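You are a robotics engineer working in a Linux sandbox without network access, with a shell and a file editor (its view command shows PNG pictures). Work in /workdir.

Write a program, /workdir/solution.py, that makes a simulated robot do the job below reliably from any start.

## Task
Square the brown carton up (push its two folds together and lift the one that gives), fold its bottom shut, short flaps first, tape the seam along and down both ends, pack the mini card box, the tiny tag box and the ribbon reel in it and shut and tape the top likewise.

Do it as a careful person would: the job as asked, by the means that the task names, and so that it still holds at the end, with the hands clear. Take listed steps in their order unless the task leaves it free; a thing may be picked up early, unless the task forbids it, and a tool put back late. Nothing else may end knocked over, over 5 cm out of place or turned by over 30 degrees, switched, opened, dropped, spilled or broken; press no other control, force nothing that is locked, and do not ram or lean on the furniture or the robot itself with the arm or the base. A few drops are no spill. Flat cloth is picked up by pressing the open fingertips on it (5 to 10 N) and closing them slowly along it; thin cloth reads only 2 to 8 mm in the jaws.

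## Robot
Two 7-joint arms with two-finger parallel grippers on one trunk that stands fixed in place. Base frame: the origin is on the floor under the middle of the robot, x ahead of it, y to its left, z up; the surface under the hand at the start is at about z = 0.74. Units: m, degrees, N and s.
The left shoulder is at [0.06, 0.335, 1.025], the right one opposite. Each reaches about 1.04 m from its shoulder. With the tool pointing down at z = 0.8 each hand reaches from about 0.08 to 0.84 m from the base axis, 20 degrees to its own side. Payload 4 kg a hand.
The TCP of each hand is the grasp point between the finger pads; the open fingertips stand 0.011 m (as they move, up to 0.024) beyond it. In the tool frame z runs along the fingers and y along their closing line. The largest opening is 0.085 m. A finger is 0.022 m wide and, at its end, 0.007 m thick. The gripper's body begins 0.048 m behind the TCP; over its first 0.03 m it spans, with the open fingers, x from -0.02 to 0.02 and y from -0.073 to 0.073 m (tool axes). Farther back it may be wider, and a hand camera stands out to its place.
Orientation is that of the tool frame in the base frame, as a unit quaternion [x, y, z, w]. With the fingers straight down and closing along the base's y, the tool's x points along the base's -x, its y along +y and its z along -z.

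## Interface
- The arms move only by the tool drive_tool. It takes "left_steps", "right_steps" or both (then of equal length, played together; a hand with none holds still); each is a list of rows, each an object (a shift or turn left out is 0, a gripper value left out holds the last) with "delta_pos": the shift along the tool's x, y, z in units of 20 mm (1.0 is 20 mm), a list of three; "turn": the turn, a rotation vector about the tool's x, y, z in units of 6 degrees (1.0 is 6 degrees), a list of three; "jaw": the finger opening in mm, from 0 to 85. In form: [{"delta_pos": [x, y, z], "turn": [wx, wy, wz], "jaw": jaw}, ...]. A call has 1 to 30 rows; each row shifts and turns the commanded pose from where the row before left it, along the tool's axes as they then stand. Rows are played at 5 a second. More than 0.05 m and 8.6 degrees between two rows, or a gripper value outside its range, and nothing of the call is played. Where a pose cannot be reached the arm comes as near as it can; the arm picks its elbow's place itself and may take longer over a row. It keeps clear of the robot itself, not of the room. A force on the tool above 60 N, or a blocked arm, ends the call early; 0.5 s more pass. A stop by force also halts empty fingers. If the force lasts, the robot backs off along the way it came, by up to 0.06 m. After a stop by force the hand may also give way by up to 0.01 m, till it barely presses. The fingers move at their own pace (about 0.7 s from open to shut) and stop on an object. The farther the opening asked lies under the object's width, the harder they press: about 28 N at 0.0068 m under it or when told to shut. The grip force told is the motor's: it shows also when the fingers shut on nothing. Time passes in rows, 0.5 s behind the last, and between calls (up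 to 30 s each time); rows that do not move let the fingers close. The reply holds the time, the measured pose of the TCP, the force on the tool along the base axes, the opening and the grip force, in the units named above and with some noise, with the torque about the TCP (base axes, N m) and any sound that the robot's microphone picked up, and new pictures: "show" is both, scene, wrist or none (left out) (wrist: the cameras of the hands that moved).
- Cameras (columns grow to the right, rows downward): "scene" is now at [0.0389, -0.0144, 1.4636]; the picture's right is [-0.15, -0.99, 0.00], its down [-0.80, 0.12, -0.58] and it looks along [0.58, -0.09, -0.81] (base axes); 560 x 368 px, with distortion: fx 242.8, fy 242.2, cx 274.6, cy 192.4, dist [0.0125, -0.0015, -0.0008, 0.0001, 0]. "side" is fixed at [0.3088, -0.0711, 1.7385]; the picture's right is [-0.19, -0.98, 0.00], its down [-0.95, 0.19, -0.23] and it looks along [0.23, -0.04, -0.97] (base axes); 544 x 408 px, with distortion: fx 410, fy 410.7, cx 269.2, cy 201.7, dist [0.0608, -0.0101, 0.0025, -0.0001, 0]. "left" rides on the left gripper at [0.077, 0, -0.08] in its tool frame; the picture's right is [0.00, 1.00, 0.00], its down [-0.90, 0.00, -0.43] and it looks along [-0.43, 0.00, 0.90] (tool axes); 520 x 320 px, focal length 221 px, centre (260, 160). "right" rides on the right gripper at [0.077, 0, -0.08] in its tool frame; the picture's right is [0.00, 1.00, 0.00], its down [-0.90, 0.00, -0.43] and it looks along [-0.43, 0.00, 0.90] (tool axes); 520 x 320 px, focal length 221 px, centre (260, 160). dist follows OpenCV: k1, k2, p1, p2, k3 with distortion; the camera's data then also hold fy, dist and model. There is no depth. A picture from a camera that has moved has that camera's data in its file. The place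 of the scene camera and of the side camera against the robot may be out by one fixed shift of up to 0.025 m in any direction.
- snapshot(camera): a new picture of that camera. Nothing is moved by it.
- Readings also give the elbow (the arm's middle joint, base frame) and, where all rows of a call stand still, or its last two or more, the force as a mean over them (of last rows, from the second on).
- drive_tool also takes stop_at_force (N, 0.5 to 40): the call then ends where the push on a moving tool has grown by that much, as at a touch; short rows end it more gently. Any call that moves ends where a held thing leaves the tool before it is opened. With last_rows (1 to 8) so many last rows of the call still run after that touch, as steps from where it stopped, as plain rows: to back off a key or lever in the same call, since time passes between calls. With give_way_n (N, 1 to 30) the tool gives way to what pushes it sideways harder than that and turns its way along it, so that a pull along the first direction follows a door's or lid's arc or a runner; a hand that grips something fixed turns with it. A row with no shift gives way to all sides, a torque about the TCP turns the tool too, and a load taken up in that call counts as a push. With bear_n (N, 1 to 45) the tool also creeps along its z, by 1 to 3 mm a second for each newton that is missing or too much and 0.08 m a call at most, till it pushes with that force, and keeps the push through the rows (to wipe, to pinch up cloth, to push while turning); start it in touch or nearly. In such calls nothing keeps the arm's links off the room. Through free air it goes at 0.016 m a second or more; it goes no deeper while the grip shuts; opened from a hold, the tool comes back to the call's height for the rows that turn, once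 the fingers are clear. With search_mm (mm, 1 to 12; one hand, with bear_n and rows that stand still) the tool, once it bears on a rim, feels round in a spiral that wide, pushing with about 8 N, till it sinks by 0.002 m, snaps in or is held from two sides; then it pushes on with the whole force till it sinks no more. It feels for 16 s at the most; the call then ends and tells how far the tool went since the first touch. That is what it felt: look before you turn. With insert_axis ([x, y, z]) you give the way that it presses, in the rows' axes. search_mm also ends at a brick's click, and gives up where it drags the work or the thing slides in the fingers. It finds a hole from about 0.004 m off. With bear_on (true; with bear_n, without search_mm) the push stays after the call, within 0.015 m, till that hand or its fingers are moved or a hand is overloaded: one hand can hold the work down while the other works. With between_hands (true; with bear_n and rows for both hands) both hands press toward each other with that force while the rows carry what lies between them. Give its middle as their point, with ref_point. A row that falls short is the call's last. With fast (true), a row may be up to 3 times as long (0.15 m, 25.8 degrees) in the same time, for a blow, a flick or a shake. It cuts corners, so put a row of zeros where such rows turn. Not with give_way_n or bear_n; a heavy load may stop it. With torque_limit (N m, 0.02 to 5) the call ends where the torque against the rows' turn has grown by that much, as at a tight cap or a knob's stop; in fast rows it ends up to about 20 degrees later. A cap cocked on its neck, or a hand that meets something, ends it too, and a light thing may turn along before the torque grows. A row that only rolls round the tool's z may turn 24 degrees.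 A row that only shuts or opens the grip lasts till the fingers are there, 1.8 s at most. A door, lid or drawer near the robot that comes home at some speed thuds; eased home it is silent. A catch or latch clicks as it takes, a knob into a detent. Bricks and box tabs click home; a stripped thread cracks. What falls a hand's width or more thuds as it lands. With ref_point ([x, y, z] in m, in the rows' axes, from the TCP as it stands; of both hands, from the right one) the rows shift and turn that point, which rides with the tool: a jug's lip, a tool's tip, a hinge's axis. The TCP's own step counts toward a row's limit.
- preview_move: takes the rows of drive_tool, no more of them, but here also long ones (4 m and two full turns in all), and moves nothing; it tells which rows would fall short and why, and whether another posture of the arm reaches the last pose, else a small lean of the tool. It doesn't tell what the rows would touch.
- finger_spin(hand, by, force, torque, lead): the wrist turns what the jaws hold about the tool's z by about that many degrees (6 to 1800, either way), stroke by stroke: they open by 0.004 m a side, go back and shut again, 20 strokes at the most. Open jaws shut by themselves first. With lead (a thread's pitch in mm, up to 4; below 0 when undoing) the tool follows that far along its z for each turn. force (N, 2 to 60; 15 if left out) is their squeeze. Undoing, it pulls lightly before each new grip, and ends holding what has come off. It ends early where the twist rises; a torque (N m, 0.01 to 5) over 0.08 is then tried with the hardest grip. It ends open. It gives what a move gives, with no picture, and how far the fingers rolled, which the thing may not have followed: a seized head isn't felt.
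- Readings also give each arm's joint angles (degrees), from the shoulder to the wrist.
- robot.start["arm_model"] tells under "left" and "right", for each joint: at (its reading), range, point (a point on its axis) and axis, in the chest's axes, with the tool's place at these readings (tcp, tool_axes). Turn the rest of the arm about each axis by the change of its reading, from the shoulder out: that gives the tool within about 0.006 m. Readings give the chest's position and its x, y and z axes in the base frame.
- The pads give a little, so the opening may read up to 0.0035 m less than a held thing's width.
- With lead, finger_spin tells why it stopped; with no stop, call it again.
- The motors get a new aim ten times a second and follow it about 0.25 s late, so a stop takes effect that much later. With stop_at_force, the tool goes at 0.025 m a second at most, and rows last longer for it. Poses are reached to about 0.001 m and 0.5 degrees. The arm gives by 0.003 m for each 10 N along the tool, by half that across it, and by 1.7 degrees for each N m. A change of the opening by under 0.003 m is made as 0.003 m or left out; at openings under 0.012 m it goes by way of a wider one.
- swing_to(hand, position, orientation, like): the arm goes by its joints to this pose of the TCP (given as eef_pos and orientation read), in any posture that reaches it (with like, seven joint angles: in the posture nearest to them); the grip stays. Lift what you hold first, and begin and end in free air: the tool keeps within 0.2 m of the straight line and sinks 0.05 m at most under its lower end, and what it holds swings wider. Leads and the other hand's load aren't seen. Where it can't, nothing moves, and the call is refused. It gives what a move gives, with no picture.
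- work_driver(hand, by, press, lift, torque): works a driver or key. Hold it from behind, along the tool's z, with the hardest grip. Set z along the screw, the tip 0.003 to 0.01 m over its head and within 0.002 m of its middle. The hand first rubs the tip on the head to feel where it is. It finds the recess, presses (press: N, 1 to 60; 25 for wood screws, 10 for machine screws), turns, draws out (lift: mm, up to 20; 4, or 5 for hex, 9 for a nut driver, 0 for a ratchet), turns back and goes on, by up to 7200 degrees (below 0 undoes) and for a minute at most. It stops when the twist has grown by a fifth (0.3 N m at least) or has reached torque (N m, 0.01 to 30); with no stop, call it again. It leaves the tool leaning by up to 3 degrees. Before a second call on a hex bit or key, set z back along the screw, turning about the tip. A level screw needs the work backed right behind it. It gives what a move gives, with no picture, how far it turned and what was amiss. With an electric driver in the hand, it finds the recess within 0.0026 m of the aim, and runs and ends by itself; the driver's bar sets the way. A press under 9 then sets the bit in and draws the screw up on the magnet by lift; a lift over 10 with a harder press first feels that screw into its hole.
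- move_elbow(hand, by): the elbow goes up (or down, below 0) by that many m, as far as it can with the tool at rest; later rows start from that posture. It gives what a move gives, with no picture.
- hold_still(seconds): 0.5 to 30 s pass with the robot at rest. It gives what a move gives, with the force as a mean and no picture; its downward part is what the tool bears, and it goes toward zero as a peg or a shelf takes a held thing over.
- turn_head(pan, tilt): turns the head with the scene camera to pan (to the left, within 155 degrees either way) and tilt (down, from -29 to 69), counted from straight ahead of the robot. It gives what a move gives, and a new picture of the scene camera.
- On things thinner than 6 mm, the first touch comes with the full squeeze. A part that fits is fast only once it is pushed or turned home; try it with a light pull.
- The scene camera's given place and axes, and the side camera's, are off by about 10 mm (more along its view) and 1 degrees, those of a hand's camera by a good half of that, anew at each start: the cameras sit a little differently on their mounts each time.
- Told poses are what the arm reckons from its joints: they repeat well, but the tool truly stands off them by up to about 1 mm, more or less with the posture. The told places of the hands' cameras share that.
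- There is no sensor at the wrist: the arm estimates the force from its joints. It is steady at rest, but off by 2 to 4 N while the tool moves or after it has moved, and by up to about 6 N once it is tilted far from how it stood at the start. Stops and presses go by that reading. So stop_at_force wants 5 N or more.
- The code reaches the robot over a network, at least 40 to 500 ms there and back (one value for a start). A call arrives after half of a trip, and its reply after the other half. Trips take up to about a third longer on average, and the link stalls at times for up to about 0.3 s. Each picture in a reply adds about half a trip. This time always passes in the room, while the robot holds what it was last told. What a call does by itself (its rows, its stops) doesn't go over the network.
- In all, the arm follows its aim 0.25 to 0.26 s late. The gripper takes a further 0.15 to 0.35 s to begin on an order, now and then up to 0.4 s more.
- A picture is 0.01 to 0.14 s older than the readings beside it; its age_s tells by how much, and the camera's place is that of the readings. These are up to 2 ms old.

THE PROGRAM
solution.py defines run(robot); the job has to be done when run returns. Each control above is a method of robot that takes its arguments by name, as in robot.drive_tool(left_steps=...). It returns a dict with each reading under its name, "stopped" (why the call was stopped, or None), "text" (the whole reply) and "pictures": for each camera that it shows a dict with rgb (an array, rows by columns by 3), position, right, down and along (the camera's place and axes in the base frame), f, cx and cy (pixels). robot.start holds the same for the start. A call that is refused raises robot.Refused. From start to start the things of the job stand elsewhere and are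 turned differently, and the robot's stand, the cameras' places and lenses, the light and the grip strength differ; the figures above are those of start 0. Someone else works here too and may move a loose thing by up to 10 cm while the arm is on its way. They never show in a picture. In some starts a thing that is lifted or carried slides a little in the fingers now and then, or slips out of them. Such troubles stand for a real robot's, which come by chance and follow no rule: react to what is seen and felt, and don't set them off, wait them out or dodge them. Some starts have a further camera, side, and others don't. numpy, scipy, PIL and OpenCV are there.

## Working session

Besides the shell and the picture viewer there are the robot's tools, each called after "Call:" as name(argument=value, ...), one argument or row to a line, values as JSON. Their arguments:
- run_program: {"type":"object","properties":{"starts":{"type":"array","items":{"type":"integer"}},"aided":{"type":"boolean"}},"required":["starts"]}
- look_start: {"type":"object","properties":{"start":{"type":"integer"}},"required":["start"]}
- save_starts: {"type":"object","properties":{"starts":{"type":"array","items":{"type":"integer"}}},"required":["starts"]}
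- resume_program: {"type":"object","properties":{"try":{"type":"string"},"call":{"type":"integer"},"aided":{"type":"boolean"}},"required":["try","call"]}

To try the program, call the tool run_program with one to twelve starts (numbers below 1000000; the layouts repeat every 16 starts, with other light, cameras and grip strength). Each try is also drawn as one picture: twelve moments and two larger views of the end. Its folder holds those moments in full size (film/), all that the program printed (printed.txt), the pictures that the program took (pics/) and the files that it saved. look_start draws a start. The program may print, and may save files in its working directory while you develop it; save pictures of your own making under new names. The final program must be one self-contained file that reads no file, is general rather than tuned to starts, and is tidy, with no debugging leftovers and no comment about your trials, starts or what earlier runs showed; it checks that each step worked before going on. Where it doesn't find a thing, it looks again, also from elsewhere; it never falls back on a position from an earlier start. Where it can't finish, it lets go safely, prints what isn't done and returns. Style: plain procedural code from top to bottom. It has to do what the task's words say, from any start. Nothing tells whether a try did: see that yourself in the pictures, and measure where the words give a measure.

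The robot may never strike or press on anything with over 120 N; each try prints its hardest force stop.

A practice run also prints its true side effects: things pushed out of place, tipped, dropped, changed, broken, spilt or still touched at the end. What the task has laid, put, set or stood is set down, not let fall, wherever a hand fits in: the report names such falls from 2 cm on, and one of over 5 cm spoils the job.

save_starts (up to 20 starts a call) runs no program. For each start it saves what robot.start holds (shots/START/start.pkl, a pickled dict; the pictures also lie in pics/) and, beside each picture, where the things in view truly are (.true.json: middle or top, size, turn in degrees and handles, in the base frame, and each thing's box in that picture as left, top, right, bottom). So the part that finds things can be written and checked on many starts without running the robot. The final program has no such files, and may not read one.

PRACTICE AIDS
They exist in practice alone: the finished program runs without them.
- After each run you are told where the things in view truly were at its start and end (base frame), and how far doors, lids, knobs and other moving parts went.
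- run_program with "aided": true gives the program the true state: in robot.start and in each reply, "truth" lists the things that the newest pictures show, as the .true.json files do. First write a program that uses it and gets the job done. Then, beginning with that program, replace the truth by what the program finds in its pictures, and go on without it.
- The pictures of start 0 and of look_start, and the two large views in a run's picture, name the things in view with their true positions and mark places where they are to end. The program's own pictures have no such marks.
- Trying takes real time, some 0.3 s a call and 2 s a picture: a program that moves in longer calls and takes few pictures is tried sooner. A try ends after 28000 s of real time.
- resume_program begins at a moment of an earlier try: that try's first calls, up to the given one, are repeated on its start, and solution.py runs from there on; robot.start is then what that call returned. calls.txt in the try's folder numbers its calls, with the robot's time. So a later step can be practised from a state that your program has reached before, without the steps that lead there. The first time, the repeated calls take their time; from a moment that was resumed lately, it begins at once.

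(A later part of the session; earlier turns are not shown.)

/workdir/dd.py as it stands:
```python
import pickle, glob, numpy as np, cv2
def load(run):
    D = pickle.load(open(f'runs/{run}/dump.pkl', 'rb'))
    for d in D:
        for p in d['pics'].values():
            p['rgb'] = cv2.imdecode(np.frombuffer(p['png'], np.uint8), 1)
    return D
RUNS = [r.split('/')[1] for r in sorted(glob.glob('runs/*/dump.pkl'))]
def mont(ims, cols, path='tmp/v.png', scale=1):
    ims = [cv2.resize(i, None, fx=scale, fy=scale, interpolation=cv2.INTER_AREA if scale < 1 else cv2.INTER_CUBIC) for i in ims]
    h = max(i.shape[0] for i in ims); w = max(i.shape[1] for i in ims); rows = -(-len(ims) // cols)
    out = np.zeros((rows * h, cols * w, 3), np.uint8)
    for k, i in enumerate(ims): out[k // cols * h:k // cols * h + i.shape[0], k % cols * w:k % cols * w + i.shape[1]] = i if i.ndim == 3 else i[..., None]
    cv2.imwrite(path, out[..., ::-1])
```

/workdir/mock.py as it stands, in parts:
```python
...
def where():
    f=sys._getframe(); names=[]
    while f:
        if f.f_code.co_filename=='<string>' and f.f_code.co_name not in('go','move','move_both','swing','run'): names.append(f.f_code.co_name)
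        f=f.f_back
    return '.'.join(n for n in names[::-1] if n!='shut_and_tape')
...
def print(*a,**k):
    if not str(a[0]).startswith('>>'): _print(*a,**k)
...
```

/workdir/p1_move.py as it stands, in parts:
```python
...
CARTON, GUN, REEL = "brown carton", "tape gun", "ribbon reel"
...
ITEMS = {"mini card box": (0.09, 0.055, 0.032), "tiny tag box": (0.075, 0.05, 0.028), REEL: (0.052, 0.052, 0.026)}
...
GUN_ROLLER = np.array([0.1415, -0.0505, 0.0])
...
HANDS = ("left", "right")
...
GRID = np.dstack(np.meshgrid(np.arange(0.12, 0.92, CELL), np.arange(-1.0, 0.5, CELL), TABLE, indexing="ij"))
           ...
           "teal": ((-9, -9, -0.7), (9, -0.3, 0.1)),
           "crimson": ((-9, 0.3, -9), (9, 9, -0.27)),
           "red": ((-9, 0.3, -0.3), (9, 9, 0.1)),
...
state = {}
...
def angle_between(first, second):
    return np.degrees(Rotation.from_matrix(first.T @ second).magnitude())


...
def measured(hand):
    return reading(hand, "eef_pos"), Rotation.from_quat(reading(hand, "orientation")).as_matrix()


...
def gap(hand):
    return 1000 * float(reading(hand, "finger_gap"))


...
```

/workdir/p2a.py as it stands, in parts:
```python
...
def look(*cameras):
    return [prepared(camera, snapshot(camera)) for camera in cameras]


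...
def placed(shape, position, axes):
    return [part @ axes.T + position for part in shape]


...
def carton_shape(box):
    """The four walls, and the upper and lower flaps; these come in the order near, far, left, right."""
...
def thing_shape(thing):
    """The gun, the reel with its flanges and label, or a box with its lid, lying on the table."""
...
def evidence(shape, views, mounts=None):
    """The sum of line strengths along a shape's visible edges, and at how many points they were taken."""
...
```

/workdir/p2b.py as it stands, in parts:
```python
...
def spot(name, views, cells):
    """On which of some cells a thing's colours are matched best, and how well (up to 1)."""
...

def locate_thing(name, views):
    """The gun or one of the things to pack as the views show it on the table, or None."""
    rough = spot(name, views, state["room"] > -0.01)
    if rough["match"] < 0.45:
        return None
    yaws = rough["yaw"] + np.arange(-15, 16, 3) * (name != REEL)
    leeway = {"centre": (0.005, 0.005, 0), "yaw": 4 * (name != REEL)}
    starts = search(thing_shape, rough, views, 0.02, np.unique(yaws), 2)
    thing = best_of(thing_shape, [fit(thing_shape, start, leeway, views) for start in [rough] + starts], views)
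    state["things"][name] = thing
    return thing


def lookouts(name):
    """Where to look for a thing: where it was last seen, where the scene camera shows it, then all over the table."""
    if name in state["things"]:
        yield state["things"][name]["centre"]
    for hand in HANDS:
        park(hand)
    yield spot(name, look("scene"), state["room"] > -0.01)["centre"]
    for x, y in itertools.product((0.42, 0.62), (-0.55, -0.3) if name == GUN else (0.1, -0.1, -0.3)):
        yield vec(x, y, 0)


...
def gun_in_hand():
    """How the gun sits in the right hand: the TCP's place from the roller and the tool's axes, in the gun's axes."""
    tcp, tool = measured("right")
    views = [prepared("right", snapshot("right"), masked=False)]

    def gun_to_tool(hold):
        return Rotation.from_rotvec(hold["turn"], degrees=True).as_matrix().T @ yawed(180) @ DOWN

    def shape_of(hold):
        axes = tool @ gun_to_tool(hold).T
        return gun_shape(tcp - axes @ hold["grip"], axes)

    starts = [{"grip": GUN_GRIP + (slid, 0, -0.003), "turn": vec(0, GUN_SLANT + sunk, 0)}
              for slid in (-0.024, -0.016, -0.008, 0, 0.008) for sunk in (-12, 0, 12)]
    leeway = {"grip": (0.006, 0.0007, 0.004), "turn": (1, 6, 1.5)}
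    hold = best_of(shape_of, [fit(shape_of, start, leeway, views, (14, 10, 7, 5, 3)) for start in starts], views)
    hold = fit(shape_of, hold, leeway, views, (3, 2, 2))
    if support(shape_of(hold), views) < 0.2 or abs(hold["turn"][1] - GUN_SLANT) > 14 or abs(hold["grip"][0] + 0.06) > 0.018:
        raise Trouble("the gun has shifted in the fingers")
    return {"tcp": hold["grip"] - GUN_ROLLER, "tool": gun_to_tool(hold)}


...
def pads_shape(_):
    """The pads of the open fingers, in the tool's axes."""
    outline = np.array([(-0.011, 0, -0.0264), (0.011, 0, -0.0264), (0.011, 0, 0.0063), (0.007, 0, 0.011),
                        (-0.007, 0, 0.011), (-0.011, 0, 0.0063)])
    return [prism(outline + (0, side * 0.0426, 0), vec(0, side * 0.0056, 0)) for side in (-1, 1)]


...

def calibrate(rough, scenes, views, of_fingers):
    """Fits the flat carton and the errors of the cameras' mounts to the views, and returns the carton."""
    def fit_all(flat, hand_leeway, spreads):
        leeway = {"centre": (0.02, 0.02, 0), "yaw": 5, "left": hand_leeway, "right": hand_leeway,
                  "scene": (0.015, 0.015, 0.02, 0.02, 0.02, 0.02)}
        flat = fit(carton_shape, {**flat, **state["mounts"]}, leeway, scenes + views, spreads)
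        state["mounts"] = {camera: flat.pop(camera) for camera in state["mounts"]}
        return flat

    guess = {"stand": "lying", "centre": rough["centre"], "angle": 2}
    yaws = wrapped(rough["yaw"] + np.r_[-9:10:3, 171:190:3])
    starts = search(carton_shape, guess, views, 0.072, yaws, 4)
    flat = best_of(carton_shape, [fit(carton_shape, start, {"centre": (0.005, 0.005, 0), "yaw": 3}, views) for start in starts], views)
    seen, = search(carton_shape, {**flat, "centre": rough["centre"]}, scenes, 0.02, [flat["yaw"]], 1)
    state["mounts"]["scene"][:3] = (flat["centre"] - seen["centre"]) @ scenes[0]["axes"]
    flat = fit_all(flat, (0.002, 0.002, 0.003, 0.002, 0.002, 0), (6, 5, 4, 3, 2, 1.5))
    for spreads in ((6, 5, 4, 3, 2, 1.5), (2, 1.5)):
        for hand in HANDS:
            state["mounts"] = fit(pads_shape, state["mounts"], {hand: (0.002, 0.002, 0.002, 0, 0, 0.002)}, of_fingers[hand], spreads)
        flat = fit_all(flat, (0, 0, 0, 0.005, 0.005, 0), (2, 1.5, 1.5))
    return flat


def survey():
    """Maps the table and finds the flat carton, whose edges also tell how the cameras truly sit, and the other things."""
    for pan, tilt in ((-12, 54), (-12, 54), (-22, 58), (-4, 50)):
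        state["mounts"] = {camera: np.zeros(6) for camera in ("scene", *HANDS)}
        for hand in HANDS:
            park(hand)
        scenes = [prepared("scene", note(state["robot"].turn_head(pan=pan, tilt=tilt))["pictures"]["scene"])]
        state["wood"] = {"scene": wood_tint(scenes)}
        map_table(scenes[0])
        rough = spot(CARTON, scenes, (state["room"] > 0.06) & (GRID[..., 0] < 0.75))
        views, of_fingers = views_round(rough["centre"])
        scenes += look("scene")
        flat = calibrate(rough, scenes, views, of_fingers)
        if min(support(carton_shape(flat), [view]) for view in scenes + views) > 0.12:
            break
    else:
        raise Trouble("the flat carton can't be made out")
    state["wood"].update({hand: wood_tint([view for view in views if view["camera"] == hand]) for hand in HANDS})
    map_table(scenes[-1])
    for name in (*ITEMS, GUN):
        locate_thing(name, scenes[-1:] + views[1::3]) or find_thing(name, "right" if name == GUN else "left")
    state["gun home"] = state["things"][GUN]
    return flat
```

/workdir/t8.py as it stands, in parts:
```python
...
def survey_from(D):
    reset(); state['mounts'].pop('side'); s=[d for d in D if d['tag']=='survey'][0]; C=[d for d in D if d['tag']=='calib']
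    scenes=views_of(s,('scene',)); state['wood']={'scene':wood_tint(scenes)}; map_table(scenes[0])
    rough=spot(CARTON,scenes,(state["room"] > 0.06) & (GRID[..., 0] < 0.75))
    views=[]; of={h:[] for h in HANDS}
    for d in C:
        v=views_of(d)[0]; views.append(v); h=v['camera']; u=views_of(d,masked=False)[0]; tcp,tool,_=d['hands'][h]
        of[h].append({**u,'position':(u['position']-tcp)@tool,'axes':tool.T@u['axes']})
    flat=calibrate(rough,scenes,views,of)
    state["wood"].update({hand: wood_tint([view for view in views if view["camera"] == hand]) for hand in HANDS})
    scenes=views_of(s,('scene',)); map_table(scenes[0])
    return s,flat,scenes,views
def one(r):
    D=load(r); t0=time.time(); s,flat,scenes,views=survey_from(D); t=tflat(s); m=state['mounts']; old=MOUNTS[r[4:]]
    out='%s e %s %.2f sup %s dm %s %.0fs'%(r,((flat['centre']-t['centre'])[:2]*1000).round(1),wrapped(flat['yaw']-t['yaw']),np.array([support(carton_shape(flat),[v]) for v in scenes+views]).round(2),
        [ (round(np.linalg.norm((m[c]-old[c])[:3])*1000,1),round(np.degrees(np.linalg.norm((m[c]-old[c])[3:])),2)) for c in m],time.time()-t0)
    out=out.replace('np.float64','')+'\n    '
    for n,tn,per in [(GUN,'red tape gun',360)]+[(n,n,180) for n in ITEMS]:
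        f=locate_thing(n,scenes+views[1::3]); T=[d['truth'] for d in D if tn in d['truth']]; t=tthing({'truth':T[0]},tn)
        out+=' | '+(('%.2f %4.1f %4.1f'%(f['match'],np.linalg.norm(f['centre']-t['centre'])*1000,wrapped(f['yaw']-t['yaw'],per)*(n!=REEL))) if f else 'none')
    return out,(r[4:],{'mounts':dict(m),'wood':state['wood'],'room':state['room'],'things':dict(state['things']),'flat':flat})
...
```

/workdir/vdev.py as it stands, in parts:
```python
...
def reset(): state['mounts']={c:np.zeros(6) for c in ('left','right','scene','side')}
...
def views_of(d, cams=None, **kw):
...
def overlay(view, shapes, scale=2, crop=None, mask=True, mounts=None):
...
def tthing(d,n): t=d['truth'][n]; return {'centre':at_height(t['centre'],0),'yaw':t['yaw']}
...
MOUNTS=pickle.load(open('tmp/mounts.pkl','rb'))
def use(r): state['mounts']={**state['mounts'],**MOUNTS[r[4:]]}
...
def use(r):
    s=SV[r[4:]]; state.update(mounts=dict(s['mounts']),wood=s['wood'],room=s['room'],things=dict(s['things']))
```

View /workdir/tmp/v.png

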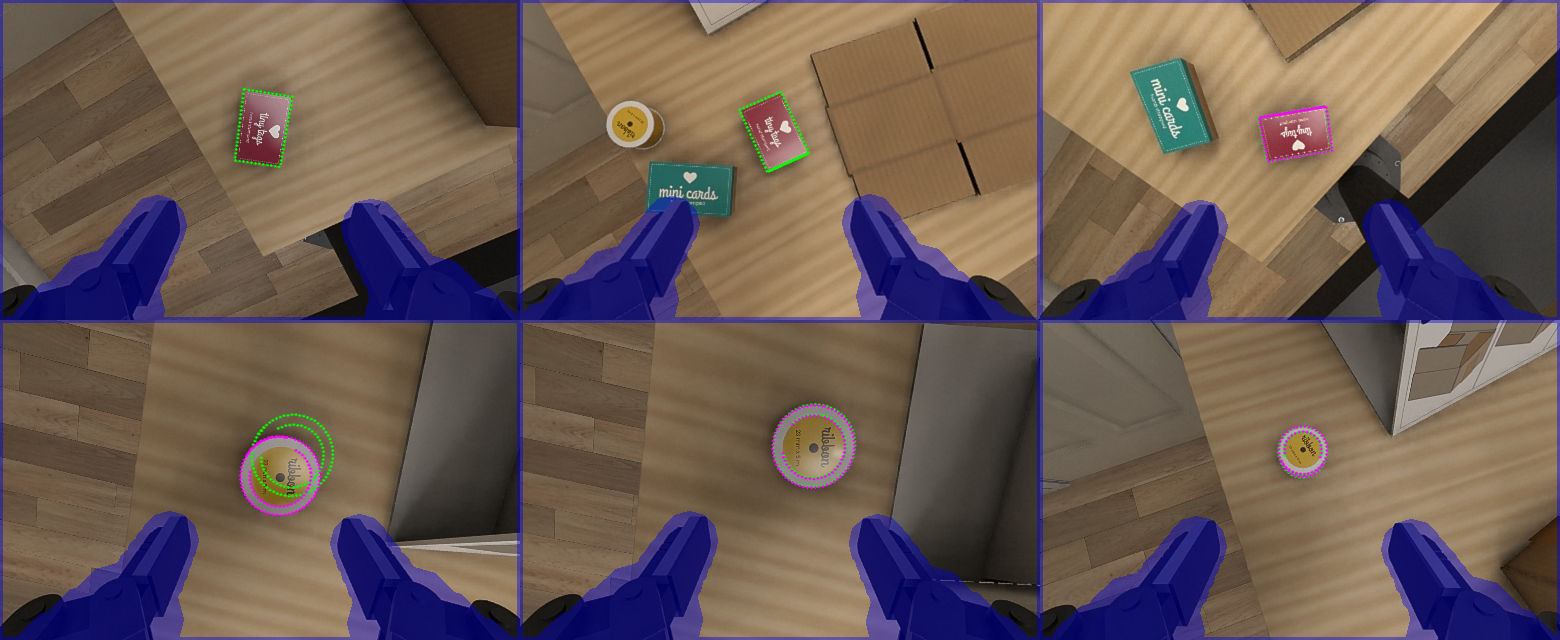

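```bash
cd /workdir && export OMP_NUM_THREADS=1 OPENBLAS_NUM_THREADS=1 && sed -i 's/"crimson": ((-9, 0.3, -9), (9, 9, -0.27))/"crimson": ((-9, 0.08, -9), (9, 9, -0.24))/' p1_move.py && cat > t11.py <<'E'
exec(open('vdev.py').read())
from multiprocessing import Pool
cv2.setNumThreads(1)
line_maps=lambda rgb:(np.zeros((1,1,1)),)*2
def one(r):
    D=load(r); use(r); out=[]
    for k,d in enumerate(D):
        if d['tag'] in('item','survey','calib','gun') or (d['tag']=='box' and k%3==0):
          for v in views_of(d,('left','right','scene')):
            if v['camera']=='scene' and d['tag'] not in('survey','box'): continue
            for n in (*ITEMS,GUN) if d['tag'] in('gun','survey') or k%4==0 else ITEMS:
                tn='red tape gun' if n==GUN else n
                T=[e['truth'] for e in D[k:] if tn in e['truth']]
                if not T: continue
                t=tthing({'truth':T[0]},tn); far=np.linalg.norm((GRID-t['centre'])[...,:2],axis=2)>(.12 if n==GUN else .07)
                if T[0][tn]['centre'][2]>.78 or np.linalg.norm(t['centre']-state['things'][n]['centre'])>.15: continue
                f=spot(n,[v],(state['room']>-.01)&far); out.append((n,'false',round(f['match'],2),r,k,d['tag'],v['camera']))
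                if d.get('name',GUN if d['tag']=='gun' else n if d['tag']=='survey' else 0)==n: out.append((n,'true',round(spot(n,[v],(state['room']>-.01)&~far)['match'],2),r,k,d['tag'],v['camera']))
    return out
if __name__=='__main__':
    A=sum(Pool(2).map(one,[r for r in RUNS if r[4:] in SV and r[:3] in('030','036','038','043')]),[])
    for n in (*ITEMS,GUN):
        print(n); print('  true',[a[2:] for a in sorted(a for a in A if a[:2]==(n,'true'))[:3]]); print('  false',[a[2:] for a in sorted(a for a in A if a[:2]==(n,'false'))[::-1][:5]])
E
time python3 t11.py
cat > t12.py <<'E'
exec(open('vdev.py').read())
from multiprocessing import Pool
cv2.setNumThreads(1)
_sup=support; S=[]
def support(*a): S.append(_sup(*a)); return S[-1]
def one(r):
    global snapshot
    D=load(r); use(r); out=[]
    for k,d in enumerate(D):
        if d['tag']=='held' and (len(D)<30 or k%1==0) and not(r[:3] in('035','039') and k%4):
            views_of(d,()); snapshot=lambda c:d['pics'][c]; t=d['true']; t0=time.time(); p,R=measured('right')
            roller=lambda h:p-R@h['tool'].T@h['tcp']
            s='%s %2d grip %s droop %.0f gap %.1f'%(r,k,((t['tcp']+GUN_ROLLER)*1000).round(),t['droop'],gap('right'))
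            try: h=gun_in_hand(); s+=' roller e %s (tool axes) turn %.1f'%((R.T@(roller(h)-roller(t))*1000).round(1),angle_between(h['tool'],t['tool']))
            except Trouble as e: s+=' TROUBLE'
            out.append(s+' sup %.2f %.1fs'%(S[-1],time.time()-t0))
    return out
if __name__=='__main__':
    for o in Pool(2).imap(one,[r for r in RUNS if r[4:] in SV]):
        if o: print('\n'.join(o),flush=True)
E
time python3 t12.py
```

```text
mini card box
  true [(np.float32(0.76), '038_start101', 9, 'item', 'left'), (np.float32(0.77), '043_start101', 26, 'item', 'left'), (np.float32(0.78), '043_start101', 27, 'item', 'left')]
  false [(np.float32(0.25), '038_start115', 5, 'calib', 'right'), (np.float32(0.21), '038_start115', 2, 'calib', 'left'), (np.float32(0.21), '038_start110', 5, 'calib', 'right'), (np.float32(0.2), '038_start115', 3, 'calib', 'left'), (np.float32(0.2), '038_start104', 5, 'calib', 'right')]
tiny tag box
  true [(np.float32(0.71), '036_start0', 11, 'item', 'left'), (np.float32(0.72), '038_start115', 10, 'item', 'left'), (np.float32(0.76), '043_start106', 30, 'item', 'left')]
  false [(np.float32(0.8), '043_start101', 17, 'gun', 'right'), (np.float32(0.8), '038_start101', 12, 'gun', 'right'), (np.float32(0.74), '038_start110', 12, 'gun', 'right'), (np.float32(0.72), '038_start115', 12, 'gun', 'right'), (np.float32(0.65), '038_start105', 12, 'gun', 'right')]
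ribbon reel
  true [(np.float32(0.56), '030_start0', 0, 'survey', 'scene'), (np.float32(0.57), '036_start0', 17, 'item', 'left'), (np.float32(0.6), '038_start102', 1, 'survey', 'scene')]
  false [(np.float32(0.61), '038_start101', 4, 'calib', 'left'), (np.float32(0.51), '043_start101', 3, 'calib', 'left'), (np.float32(0.3), '043_start106', 33, 'box', 'left'), (np.float32(0.3), '043_start106', 24, 'box', 'left'), (np.float32(0.3), '043_start106', 3, 'calib', 'left')]
tape gun
  true [(np.float32(0.69), '038_start101', 12, 'gun', 'right'), (np.float32(0.69), '038_start105', 12, 'gun', 'right'), (np.float32(0.69), '043_start101', 17, 'gun', 'right')]
  false [(np.float32(0.39), '043_start101', 12, 'box', 'scene'), (np.float32(0.38), '043_start101', 12, 'box', 'left'), (np.float32(0.38), '038_start103', 4, 'calib', 'left'), (np.float32(0.37), '038_start115', 12, 'gun', 'right'), (np.float32(0.37), '038_start115', 4, 'calib', 'left')]
033_start0  4 grip [-45. -17.   1.] droop 10 gap 22.0 TROUBLE sup 0.31 1.2s
033_start0  7 grip [-45. -17.   1.] droop 10 gap 22.0 TROUBLE sup 0.29 1.2s
033_start0  9 grip [-45. -17.   1.] droop 9 gap 22.4 TROUBLE sup 0.34 1.2s
033_start0 10 grip [-45. -17.   1.] droop 9 gap 22.4 TROUBLE sup 0.30 1.2s
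034_start0  1 grip [-45. -17.   1.] droop 10 gap 22.0 TROUBLE sup 0.28 1.2s
034_start0  3 grip [-49. -17.   0.] droop 9 gap 22.4 TROUBLE sup 0.32 1.2s
034_start0  4 grip [-43. -17.   1.] droop 5 gap 22.0 TROUBLE sup 0.09 1.1s
035_start0  4 grip [-45. -17.   1.] droop 9 gap 22.4 TROUBLE sup 0.20 1.2s
035_start0  8 grip [-45. -17.   1.] droop 9 gap 22.8 TROUBLE sup 0.14 1.2s
035_start0 12 grip [-46. -17.   1.] droop 9 gap 22.0 TROUBLE sup 0.31 1.2s
035_start0 16 grip [-46. -18.   1.] droop 9 gap 22.0 TROUBLE sup 0.28 1.2s
035_start0 20 grip [-46. -17.   1.] droop 9 gap 22.0 TROUBLE sup 0.33 1.2s
035_start0 24 grip [-45. -17.   1.] droop 8 gap 22.4 TROUBLE sup 0.27 1.2s
035_start0 28 grip [-45. -17.   1.] droop 8 gap 22.4 TROUBLE sup 0.35 1.2s
036_start0  1 grip [-45. -17.   1.] droop 10 gap 22.0 TROUBLE sup 0.30 1.2s
036_start0  3 grip [-44. -17.   1.] droop 9 gap 22.0 TROUBLE sup 0.30 1.2s
038_start101 13 grip [-53. -16.  -4.] droop 37 gap 22.0 roller e [ 0.  -2.2 -0.3] (tool axes) turn 0.8 sup 0.42 1.2s
038_start101 14 grip [-54. -16.  -4.] droop 37 gap 22.0 roller e [-0.3 -1.7 -0.5] (tool axes) turn 0.9 sup 0.42 1.2s
038_start101 15 grip [-54. -16.  -4.] droop 37 gap 22.0 roller e [-0.2 -1.1 -1.7] (tool axes) turn 1.0 sup 0.41 1.2s
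038_start102 13 grip [-52. -17.  -1.] droop 43 gap 22.1 roller e [-3.7  2.2  3.3] (tool axes) turn 1.7 sup 0.40 1.2s
038_start102 14 grip [-52. -16.  -1.] droop 43 gap 22.1 roller e [-3.2  2.1  2.5] (tool axes) turn 1.1 sup 0.41 1.2s
038_start102 15 grip [-52. -17.  -0.] droop 43 gap 22.1 roller e [-3.3  1.6  3. ] (tool axes) turn 0.9 sup 0.40 1.2s
038_start103 13 grip [-40. -17.   4.] droop 0 gap 22.1 TROUBLE sup 0.13 1.2s
038_start104 13 grip [-45. -17.   0.] droop 11 gap 22.1 TROUBLE sup 0.31 1.2s
038_start104 14 grip [-45. -17.   1.] droop 10 gap 22.1 TROUBLE sup 0.32 1.2s
038_start110 13 grip [-39. -17.   5.] droop 2 gap 22.0 TROUBLE sup 0.09 1.2s
038_start115 13 grip [-41. -17.   3.] droop 3 gap 22.1 TROUBLE sup 0.09 1.2s
039_start101  0 grip [-53. -17.  -4.] droop 37 gap 22.0 roller e [-0.1 -2.5 -0.1] (tool axes) turn 1.1 sup 0.42 1.2s
039_start101  4 grip [-53. -16.  -3.] droop 35 gap 22.0 roller e [ 0.6 -0.1 -1.9] (tool axes) turn 1.0 sup 0.39 1.2s
039_start101  8 grip [-54. -16.   0.] droop 42 gap 22.0 roller e [ 1.  -0.2 -0.6] (tool axes) turn 0.6 sup 0.42 1.2s
039_start101 12 grip [-50. -18.   1.] droop 22 gap 22.0 roller e [ 1.1  0.4 -2. ] (tool axes) turn 1.8 sup 0.37 1.2s
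039_start101 16 grip [-54. -16.  -0.] droop 36 gap 22.0 roller e [ 1.6 -1.5 -0.7] (tool axes) turn 0.8 sup 0.41 1.2s
040_start101 15 grip [-61. -17.  -6.] droop 35 gap 22.0 roller e [ 0.7 -0.6 -0. ] (tool axes) turn 0.9 sup 0.41 1.2s
040_start101 18 grip [-62. -16.  -4.] droop 35 gap 22.0 roller e [-0.1 -2.6  0.1] (tool axes) turn 1.1 sup 0.42 1.2s
040_start103 14 grip [-52. -18.  -1.] droop -0 gap 21.6 TROUBLE sup 0.19 1.2s
040_start103 17 grip [-52. -17.  -2.] droop -0 gap 21.6 TROUBLE sup 0.15 1.2s
040_start106 15 grip [-53. -18.  -1.] droop -0 gap 21.7 TROUBLE sup 0.15 1.3s
040_start106 18 grip [-53. -17.  -1.] droop 0 gap 21.7 TROUBLE sup 0.15 1.3s
040_start106 20 grip [-63. -17.  -2.] droop 6 gap 21.7 TROUBLE sup 0.17 1.3s
042_start103  0 grip [-53. -17.  -2.] droop -0 gap 21.6 TROUBLE sup 0.18 1.2s
042_start103  1 grip [-67. -18.  15.] droop 39 gap 22.4 roller e [ 3.  -0.8 -0.8] (tool axes) turn 1.7 sup 0.42 1.2s
042_start103  2 grip [-59. -17.  -2.] droop 0 gap 21.6 TROUBLE sup 0.12 1.3s
042_start103  3 grip [-67. -17.  -3.] droop 41 gap 22.1 roller e [0.7 0.8 0.2] (tool axes) turn 0.8 sup 0.41 1.2s
042_start103  4 grip [-56. -17.  -3.] droop -0 gap 21.6 TROUBLE sup 0.15 1.2s
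042_start106  0 grip [-53. -18.  -2.] droop -0 gap 22.0 TROUBLE sup 0.15 1.2s
042_start106  1 grip [-67. -18.  11.] droop 40 gap 22.3 roller e [ 1.3  2.7 -0.7] (tool axes) turn 1.2 sup 0.39 1.2s
042_start106  2 grip [-60. -18.  -2.] droop -0 gap 22.0 TROUBLE sup 0.20 1.2s
042_start106  3 grip [-67. -18.  -2.] droop 42 gap 22.0 roller e [1.9 0.8 0.5] (tool axes) turn 1.0 sup 0.38 1.2s
042_start106  4 grip [-56. -18.  -2.] droop -0 gap 21.7 TROUBLE sup 0.12 1.2s
043_start101 20 grip [-62. -16.  -5.] droop 35 gap 22.0 roller e [-0.7 -1.5  0.3] (tool axes) turn 0.8 sup 0.42 1.2s
043_start101 22 grip [-61. -16.  -5.] droop 34 gap 22.0 roller e [-0.   0.3 -0.2] (tool axes) turn 0.6 sup 0.41 1.2s
043_start106 20 grip [-63. -17.  -4.] droop 35 gap 22.0 roller e [ 0.2  0.3 -0.1] (tool axes) turn 0.6 sup 0.35 1.3s
043_start106 22 grip [-62. -17.  -4.] droop 35 gap 22.0 roller e [-0.5 -0.6  2.2] (tool axes) turn 0.5 sup 0.36 1.2s
045_start101 13 grip [-61. -17.  -6.] droop 33 gap 22.0 roller e [0.2 0.1 0.2] (tool axes) turn 0.4 sup 0.41 1.2s
045_start101 15 grip [-60. -16.  -6.] droop 33 gap 22.0 roller e [-0.1 -0.9  1.2] (tool axes) turn 0.9 sup 0.41 1.2s
046_start101 19 grip [-61. -17.  -6.] droop 35 gap 22.0 roller e [ 0.1 -0.9 -0.4] (tool axes) turn 0.7 sup 0.42 1.2s
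047_start101 15 grip [-62. -17.  -5.] droop 35 gap 22.0 roller e [-0.4 -1.4 -0.3] (tool axes) turn 0.7 sup 0.43 1.2s
047_start101 17 grip [-61. -16.  -5.] droop 35 gap 22.0 roller e [ 0.5 -2.3  0.9] (tool axes) turn 1.0 sup 0.42 1.2s
real	1m31.899s
user	2m41.899s
sys	0m2.920s

real	0m39.681s
user	1m15.925s
sys	0m0.885s
```

```bash
cd /workdir && export OMP_NUM_THREADS=1 OPENBLAS_NUM_THREADS=1 && cat > t10.py <<'E'
exec(open('vdev.py').read())
ims=[]
for r,k,n in (('038_start101',4,REEL),('043_start101',3,REEL),('038_start101',12,'tiny tag box')):
    d=load(r)[k]; use(r); v=views_of(d)[0]; t=state['things'][n]
    state['room']=np.where(np.linalg.norm((GRID-t['centre'])[...,:2],axis=2)>.07,state['room'],-1)
    f=locate_thing(n,[v]); print(f,support(thing_shape(f),[v]))
    ims.append(overlay(v,[thing_shape(f)],1))
r='038_start102'; D=load(r); C=[d for d in D if d['tag']=='calib'][3:]
for M in (SV[r[4:]]['mounts'],MOUNTS[r[4:]]):
    state['mounts']=dict(M); print(M['right']*((1000,)*3+(57.3,)*3),[round(support(carton_shape(SV[r[4:]]['flat']),views_of(d)),3) for d in C])
    d=C[0]; v=views_of(d,masked=False)[0]; sh=placed(pads_shape(0),*d['hands']['right'][:2]); print('pads',support(sh,[v]))
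    ims.append(overlay(v,[sh],2,(130,170,390,320),mask=False))
mont(ims,3)
E
python3 t10.py
```

```text
{'name': 'ribbon reel', 'centre': array([ 0.6811, -0.8735,  0.    ]), 'yaw': np.float64(0.0), 'match': np.float32(0.61000746)} 0.06234727836236721
{'name': 'ribbon reel', 'centre': array([ 0.6818, -0.8763,  0.    ]), 'yaw': np.float64(0.0), 'match': np.float32(0.51237005)} 0.05424481484948135
{'name': 'tiny tag box', 'centre': array([ 0.5717, -0.5141,  0.    ]), 'yaw': np.float64(70.76170853602028), 'match': np.float32(0.8042991)} 0.07718725204467773
[ 2.0724 -2.0932  5.1059  0.2408 -0.1857  0.4886] [np.float64(0.178), np.float64(0.233), np.float64(0.237)]
pads 0.18865629342886117
[ 0.1508 -3.3934  1.4981 -0.1522  0.2451  0.2242] [np.float64(0.166), np.float64(0.23), np.float64(0.249)]
pads 0.34637090777823937
```

View /workdir/tmp/v.png

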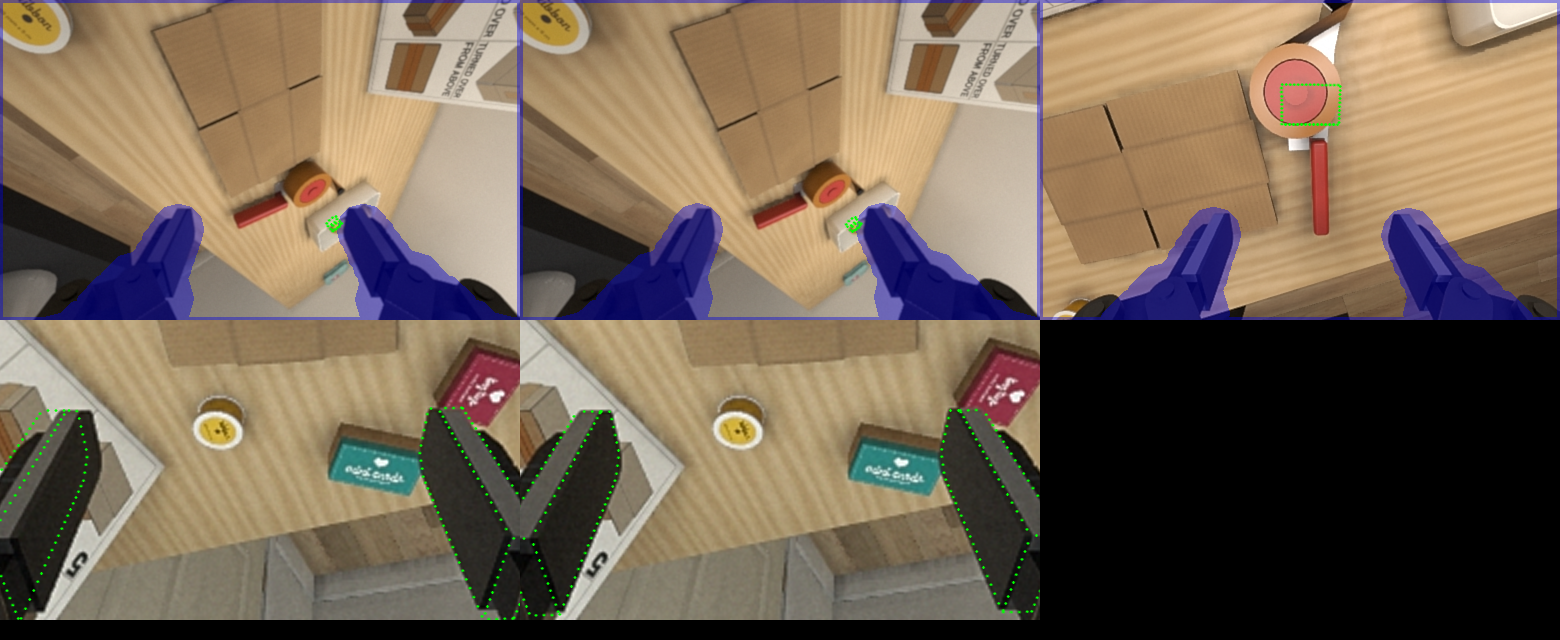

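```bash
cd /workdir && export OMP_NUM_THREADS=1 OPENBLAS_NUM_THREADS=1 && python3 - <<'E'
s=open('p2b.py').read()
s=s.replace('''    for spreads in ((6, 5, 4, 3, 2, 1.5), (2, 1.5)):
        for hand in HANDS:
            state["mounts"] = fit(pads_shape, state["mounts"], {hand: (0.002, 0.002, 0.002, 0, 0, 0.002)}, of_fingers[hand], spreads)
        flat = fit_all(flat, (0, 0, 0, 0.005, 0.005, 0), (2, 1.5, 1.5))
    return flat
''','''    for _ in range(2):
        for hand in HANDS:
            fit_pads(hand, of_fingers[hand])
        flat = fit_all(flat, (0, 0, 0, 0.005, 0.005, 0), (2, 1.5, 1.5))
    return flat
''')
s=s.replace('''def calibrate(rough, scenes''','''def fit_pads(hand, views):
    """Shifts a hand camera's mount till the pads stand where it shows them."""
    starts = [{hand: state["mounts"][hand] + (x, 0, z, 0, 0, 0)}
              for x, z in ((0, 0), (-0.002, -0.004), (-0.002, 0.004), (0.002, -0.004), (0.002, 0.004))]
    fits = [fit(pads_shape, start, {hand: (0.002, 0.002, 0.002, 0, 0, 0.002)}, views, (5, 4, 3, 2, 1.5)) for start in starts]
    state["mounts"].update(max(fits, key=lambda mounts: evidence(pads_shape(mounts), views, mounts)[0]))


def calibrate(rough, scenes''')
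s=s.replace('''    rough = spot(name, views, state["room"] > -0.01)
    if rough["match"] < 0.45:
        return None
    yaws''','''    rough = spot(name, views, free_cells(name))
    yaws''')
s=s.replace('''    state["things"][name] = thing
    return thing
''','''    if rough["match"] < 0.45 or support(thing_shape(thing), views) < 0.14:
        return None
    state["things"][name] = thing
    return thing
''')
s=s.replace('''def locate_thing(name, views):''','''def free_cells(name):
    """Where on the table to look for a thing: the things to pack lie apart from the gun."""
    cells = state["room"] > -0.01
    if name != GUN and GUN in state["things"]:
        cells &= np.linalg.norm((GRID - state["things"][GUN]["centre"])[..., :2], axis=2) > 0.15
    return cells


def locate_thing(name, views):''')
s=s.replace('''spot(name, look("scene"), state["room"] > -0.01)["centre"]''','''spot(name, look("scene"), free_cells(name))["centre"]''')
s=s.replace("for name in (*ITEMS, GUN):","for name in (GUN, *ITEMS):")
s=s.replace("support(shape_of(hold), views) < 0.2 or","support(shape_of(hold), views) < 0.25 or")
open('p2b.py','w').write(s)
s=open('t8.py').read()
s=s.replace("reset(); state['mounts'].pop('side');","reset(); state['mounts'].pop('side'); state['things']={};")
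s=s.replace("return s,flat,scenes,views","state['pads']=[round(float(support(pads_shape(0),of[h])),2) for h in HANDS]\n    return s,flat,scenes,views")
s=s.replace("out=out.replace('np.float64','')","out=out.replace('np.float64','')+str(state['pads'])")
s=s.replace("(('%.2f %4.1f %4.1f'%(f['match'],","(('%.2f s%.2f %4.1f %4.1f'%(f['match'],support(thing_shape(f),scenes+views[1::3]),")
open('t8.py','w').write(s)
E
time python3 t8.py
```

```text
030_start0 e [ 0.7 -0.9] -0.04 sup [0.27 0.3  0.27 0.28 0.18 0.2  0.23] dm [((0.6), (0.12)), ((0.8), (0.36)), ((4.6), (0.39))] 12s[0.32, 0.28]
     | 0.89 s0.35  2.0  0.2 | 0.91 s0.33  1.5  1.1 | 0.83 s0.31  1.3  1.0 | 0.70 s0.21  1.1 -0.0
030_start10 e [ 0.1 -0.9] 0.42 sup [0.25 0.29 0.28 0.25 0.23 0.26 0.25] dm [((0.3), (0.29)), ((0.7), (0.27)), ((1.1), (0.25))] 11s[0.38, 0.3]
     | 0.88 s0.40  1.5  0.3 | 0.89 s0.24  2.7  2.2 | 0.80 s0.35  2.3  1.1 | none
030_start12 e [-0.2  0.3] -0.17 sup [0.33 0.25 0.23 0.27 0.25 0.25 0.22] dm [((0.5), (0.11)), ((1.0), (0.21)), ((0.9), (0.07))] 11s[0.37, 0.36]
     | 0.84 s0.31  2.2  0.1 | 0.90 s0.32  1.7  0.6 | 0.89 s0.25  1.6  0.8 | 0.76 s0.21  3.1 -0.0
038_start101 e [-0.5  1.2] 0.20 sup [0.27 0.28 0.27 0.24 0.25 0.26 0.28] dm [((0.3), (0.11)), ((1.0), (0.33)), ((1.0), (0.23))] 11s[0.38, 0.28]
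     | 0.84 s0.33  1.6  1.1 | 0.93 s0.29  1.5 -1.7 | 0.82 s0.29  1.9 -0.5 | 0.82 s0.23  1.5  0.0
038_start102 e [ 0.2 -0.3] 0.16 sup [0.27 0.3  0.28 0.29 0.18 0.22 0.25] dm [((0.2), (0.03)), ((0.6), (0.15)), ((1.0), (0.02))] 11s[0.4, 0.37]
     | 0.85 s0.38  1.1  0.8 | 0.92 s0.30  0.3 -0.4 | 0.83 s0.37  1.6 -0.1 | 0.78 s0.24  1.4 -0.0
038_start103 e [2.3 0.1] 0.54 sup [0.3  0.27 0.28 0.28 0.26 0.26 0.25] dm [((0.7), (0.09)), ((0.5), (0.16)), ((1.1), (0.13))] 12s[0.34, 0.34]
     | 0.89 s0.38  2.3  0.9 | 0.88 s0.32  1.7 -0.9 | 0.83 s0.34  1.8  0.6 | 0.74 s0.22  2.8 -0.0
038_start104 e [1.2 0.7] -0.20 sup [0.27 0.29 0.27 0.23 0.18 0.21 0.23] dm [((1.0), (0.57)), ((0.5), (0.26)), ((1.3), (0.17))] 11s[0.24, 0.35]
     | 0.84 s0.36  1.8  1.0 | 0.88 s0.32  2.6 -1.0 | 0.85 s0.25  1.9 -1.6 | 0.81 s0.24  1.8 -0.0
038_start105 e [0.5 0.1] 0.51 sup [0.28 0.3  0.28 0.3  0.3  0.25 0.3 ] dm [((0.7), (0.21)), ((0.4), (0.08)), ((1.5), (0.16))] 12s[0.37, 0.37]
     | 0.83 s0.38  2.4  0.5 | 0.83 s0.32  0.3  0.4 | 0.81 s0.35  2.3 -0.2 | 0.79 s0.27  0.8 -0.0
038_start110 e [ 1.  -0.9] -0.04 sup [0.3  0.29 0.26 0.29 0.2  0.23 0.23] dm [((0.6), (0.12)), ((0.3), (0.09)), ((1.0), (0.06))] 12s[0.36, 0.38]
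     | 0.85 s0.34  2.1  0.3 | 0.87 s0.29  2.2  1.0 | 0.82 s0.36  3.1 -0.2 | 0.84 s0.21  2.0 -0.0
038_start115 e [ 0.1 -0.7] 0.12 sup [0.27 0.31 0.29 0.29 0.2  0.22 0.24] dm [((0.5), (0.43)), ((0.3), (0.12)), ((2.2), (0.24))] 12s[0.39, 0.32]
     | 0.89 s0.40  1.7  0.3 | 0.90 s0.30  1.7 -0.6 | 0.85 s0.35  1.5 -0.3 | 0.83 s0.22  1.7 -0.0
043_start106 e [ 0.4 -0.3] 0.38 sup [0.29 0.27 0.23 0.18 0.24 0.28 0.27] dm [((0.5), (0.1)), ((0.3), (0.09)), ((2.0), (0.15))] 12s[0.36, 0.31]
     | 0.90 s0.41  0.9  0.2 | 0.88 s0.24  3.6  2.0 | 0.82 s0.33  1.3  0.6 | none
real	1m22.475s
user	2m26.721s
sys	0m1.918s
```

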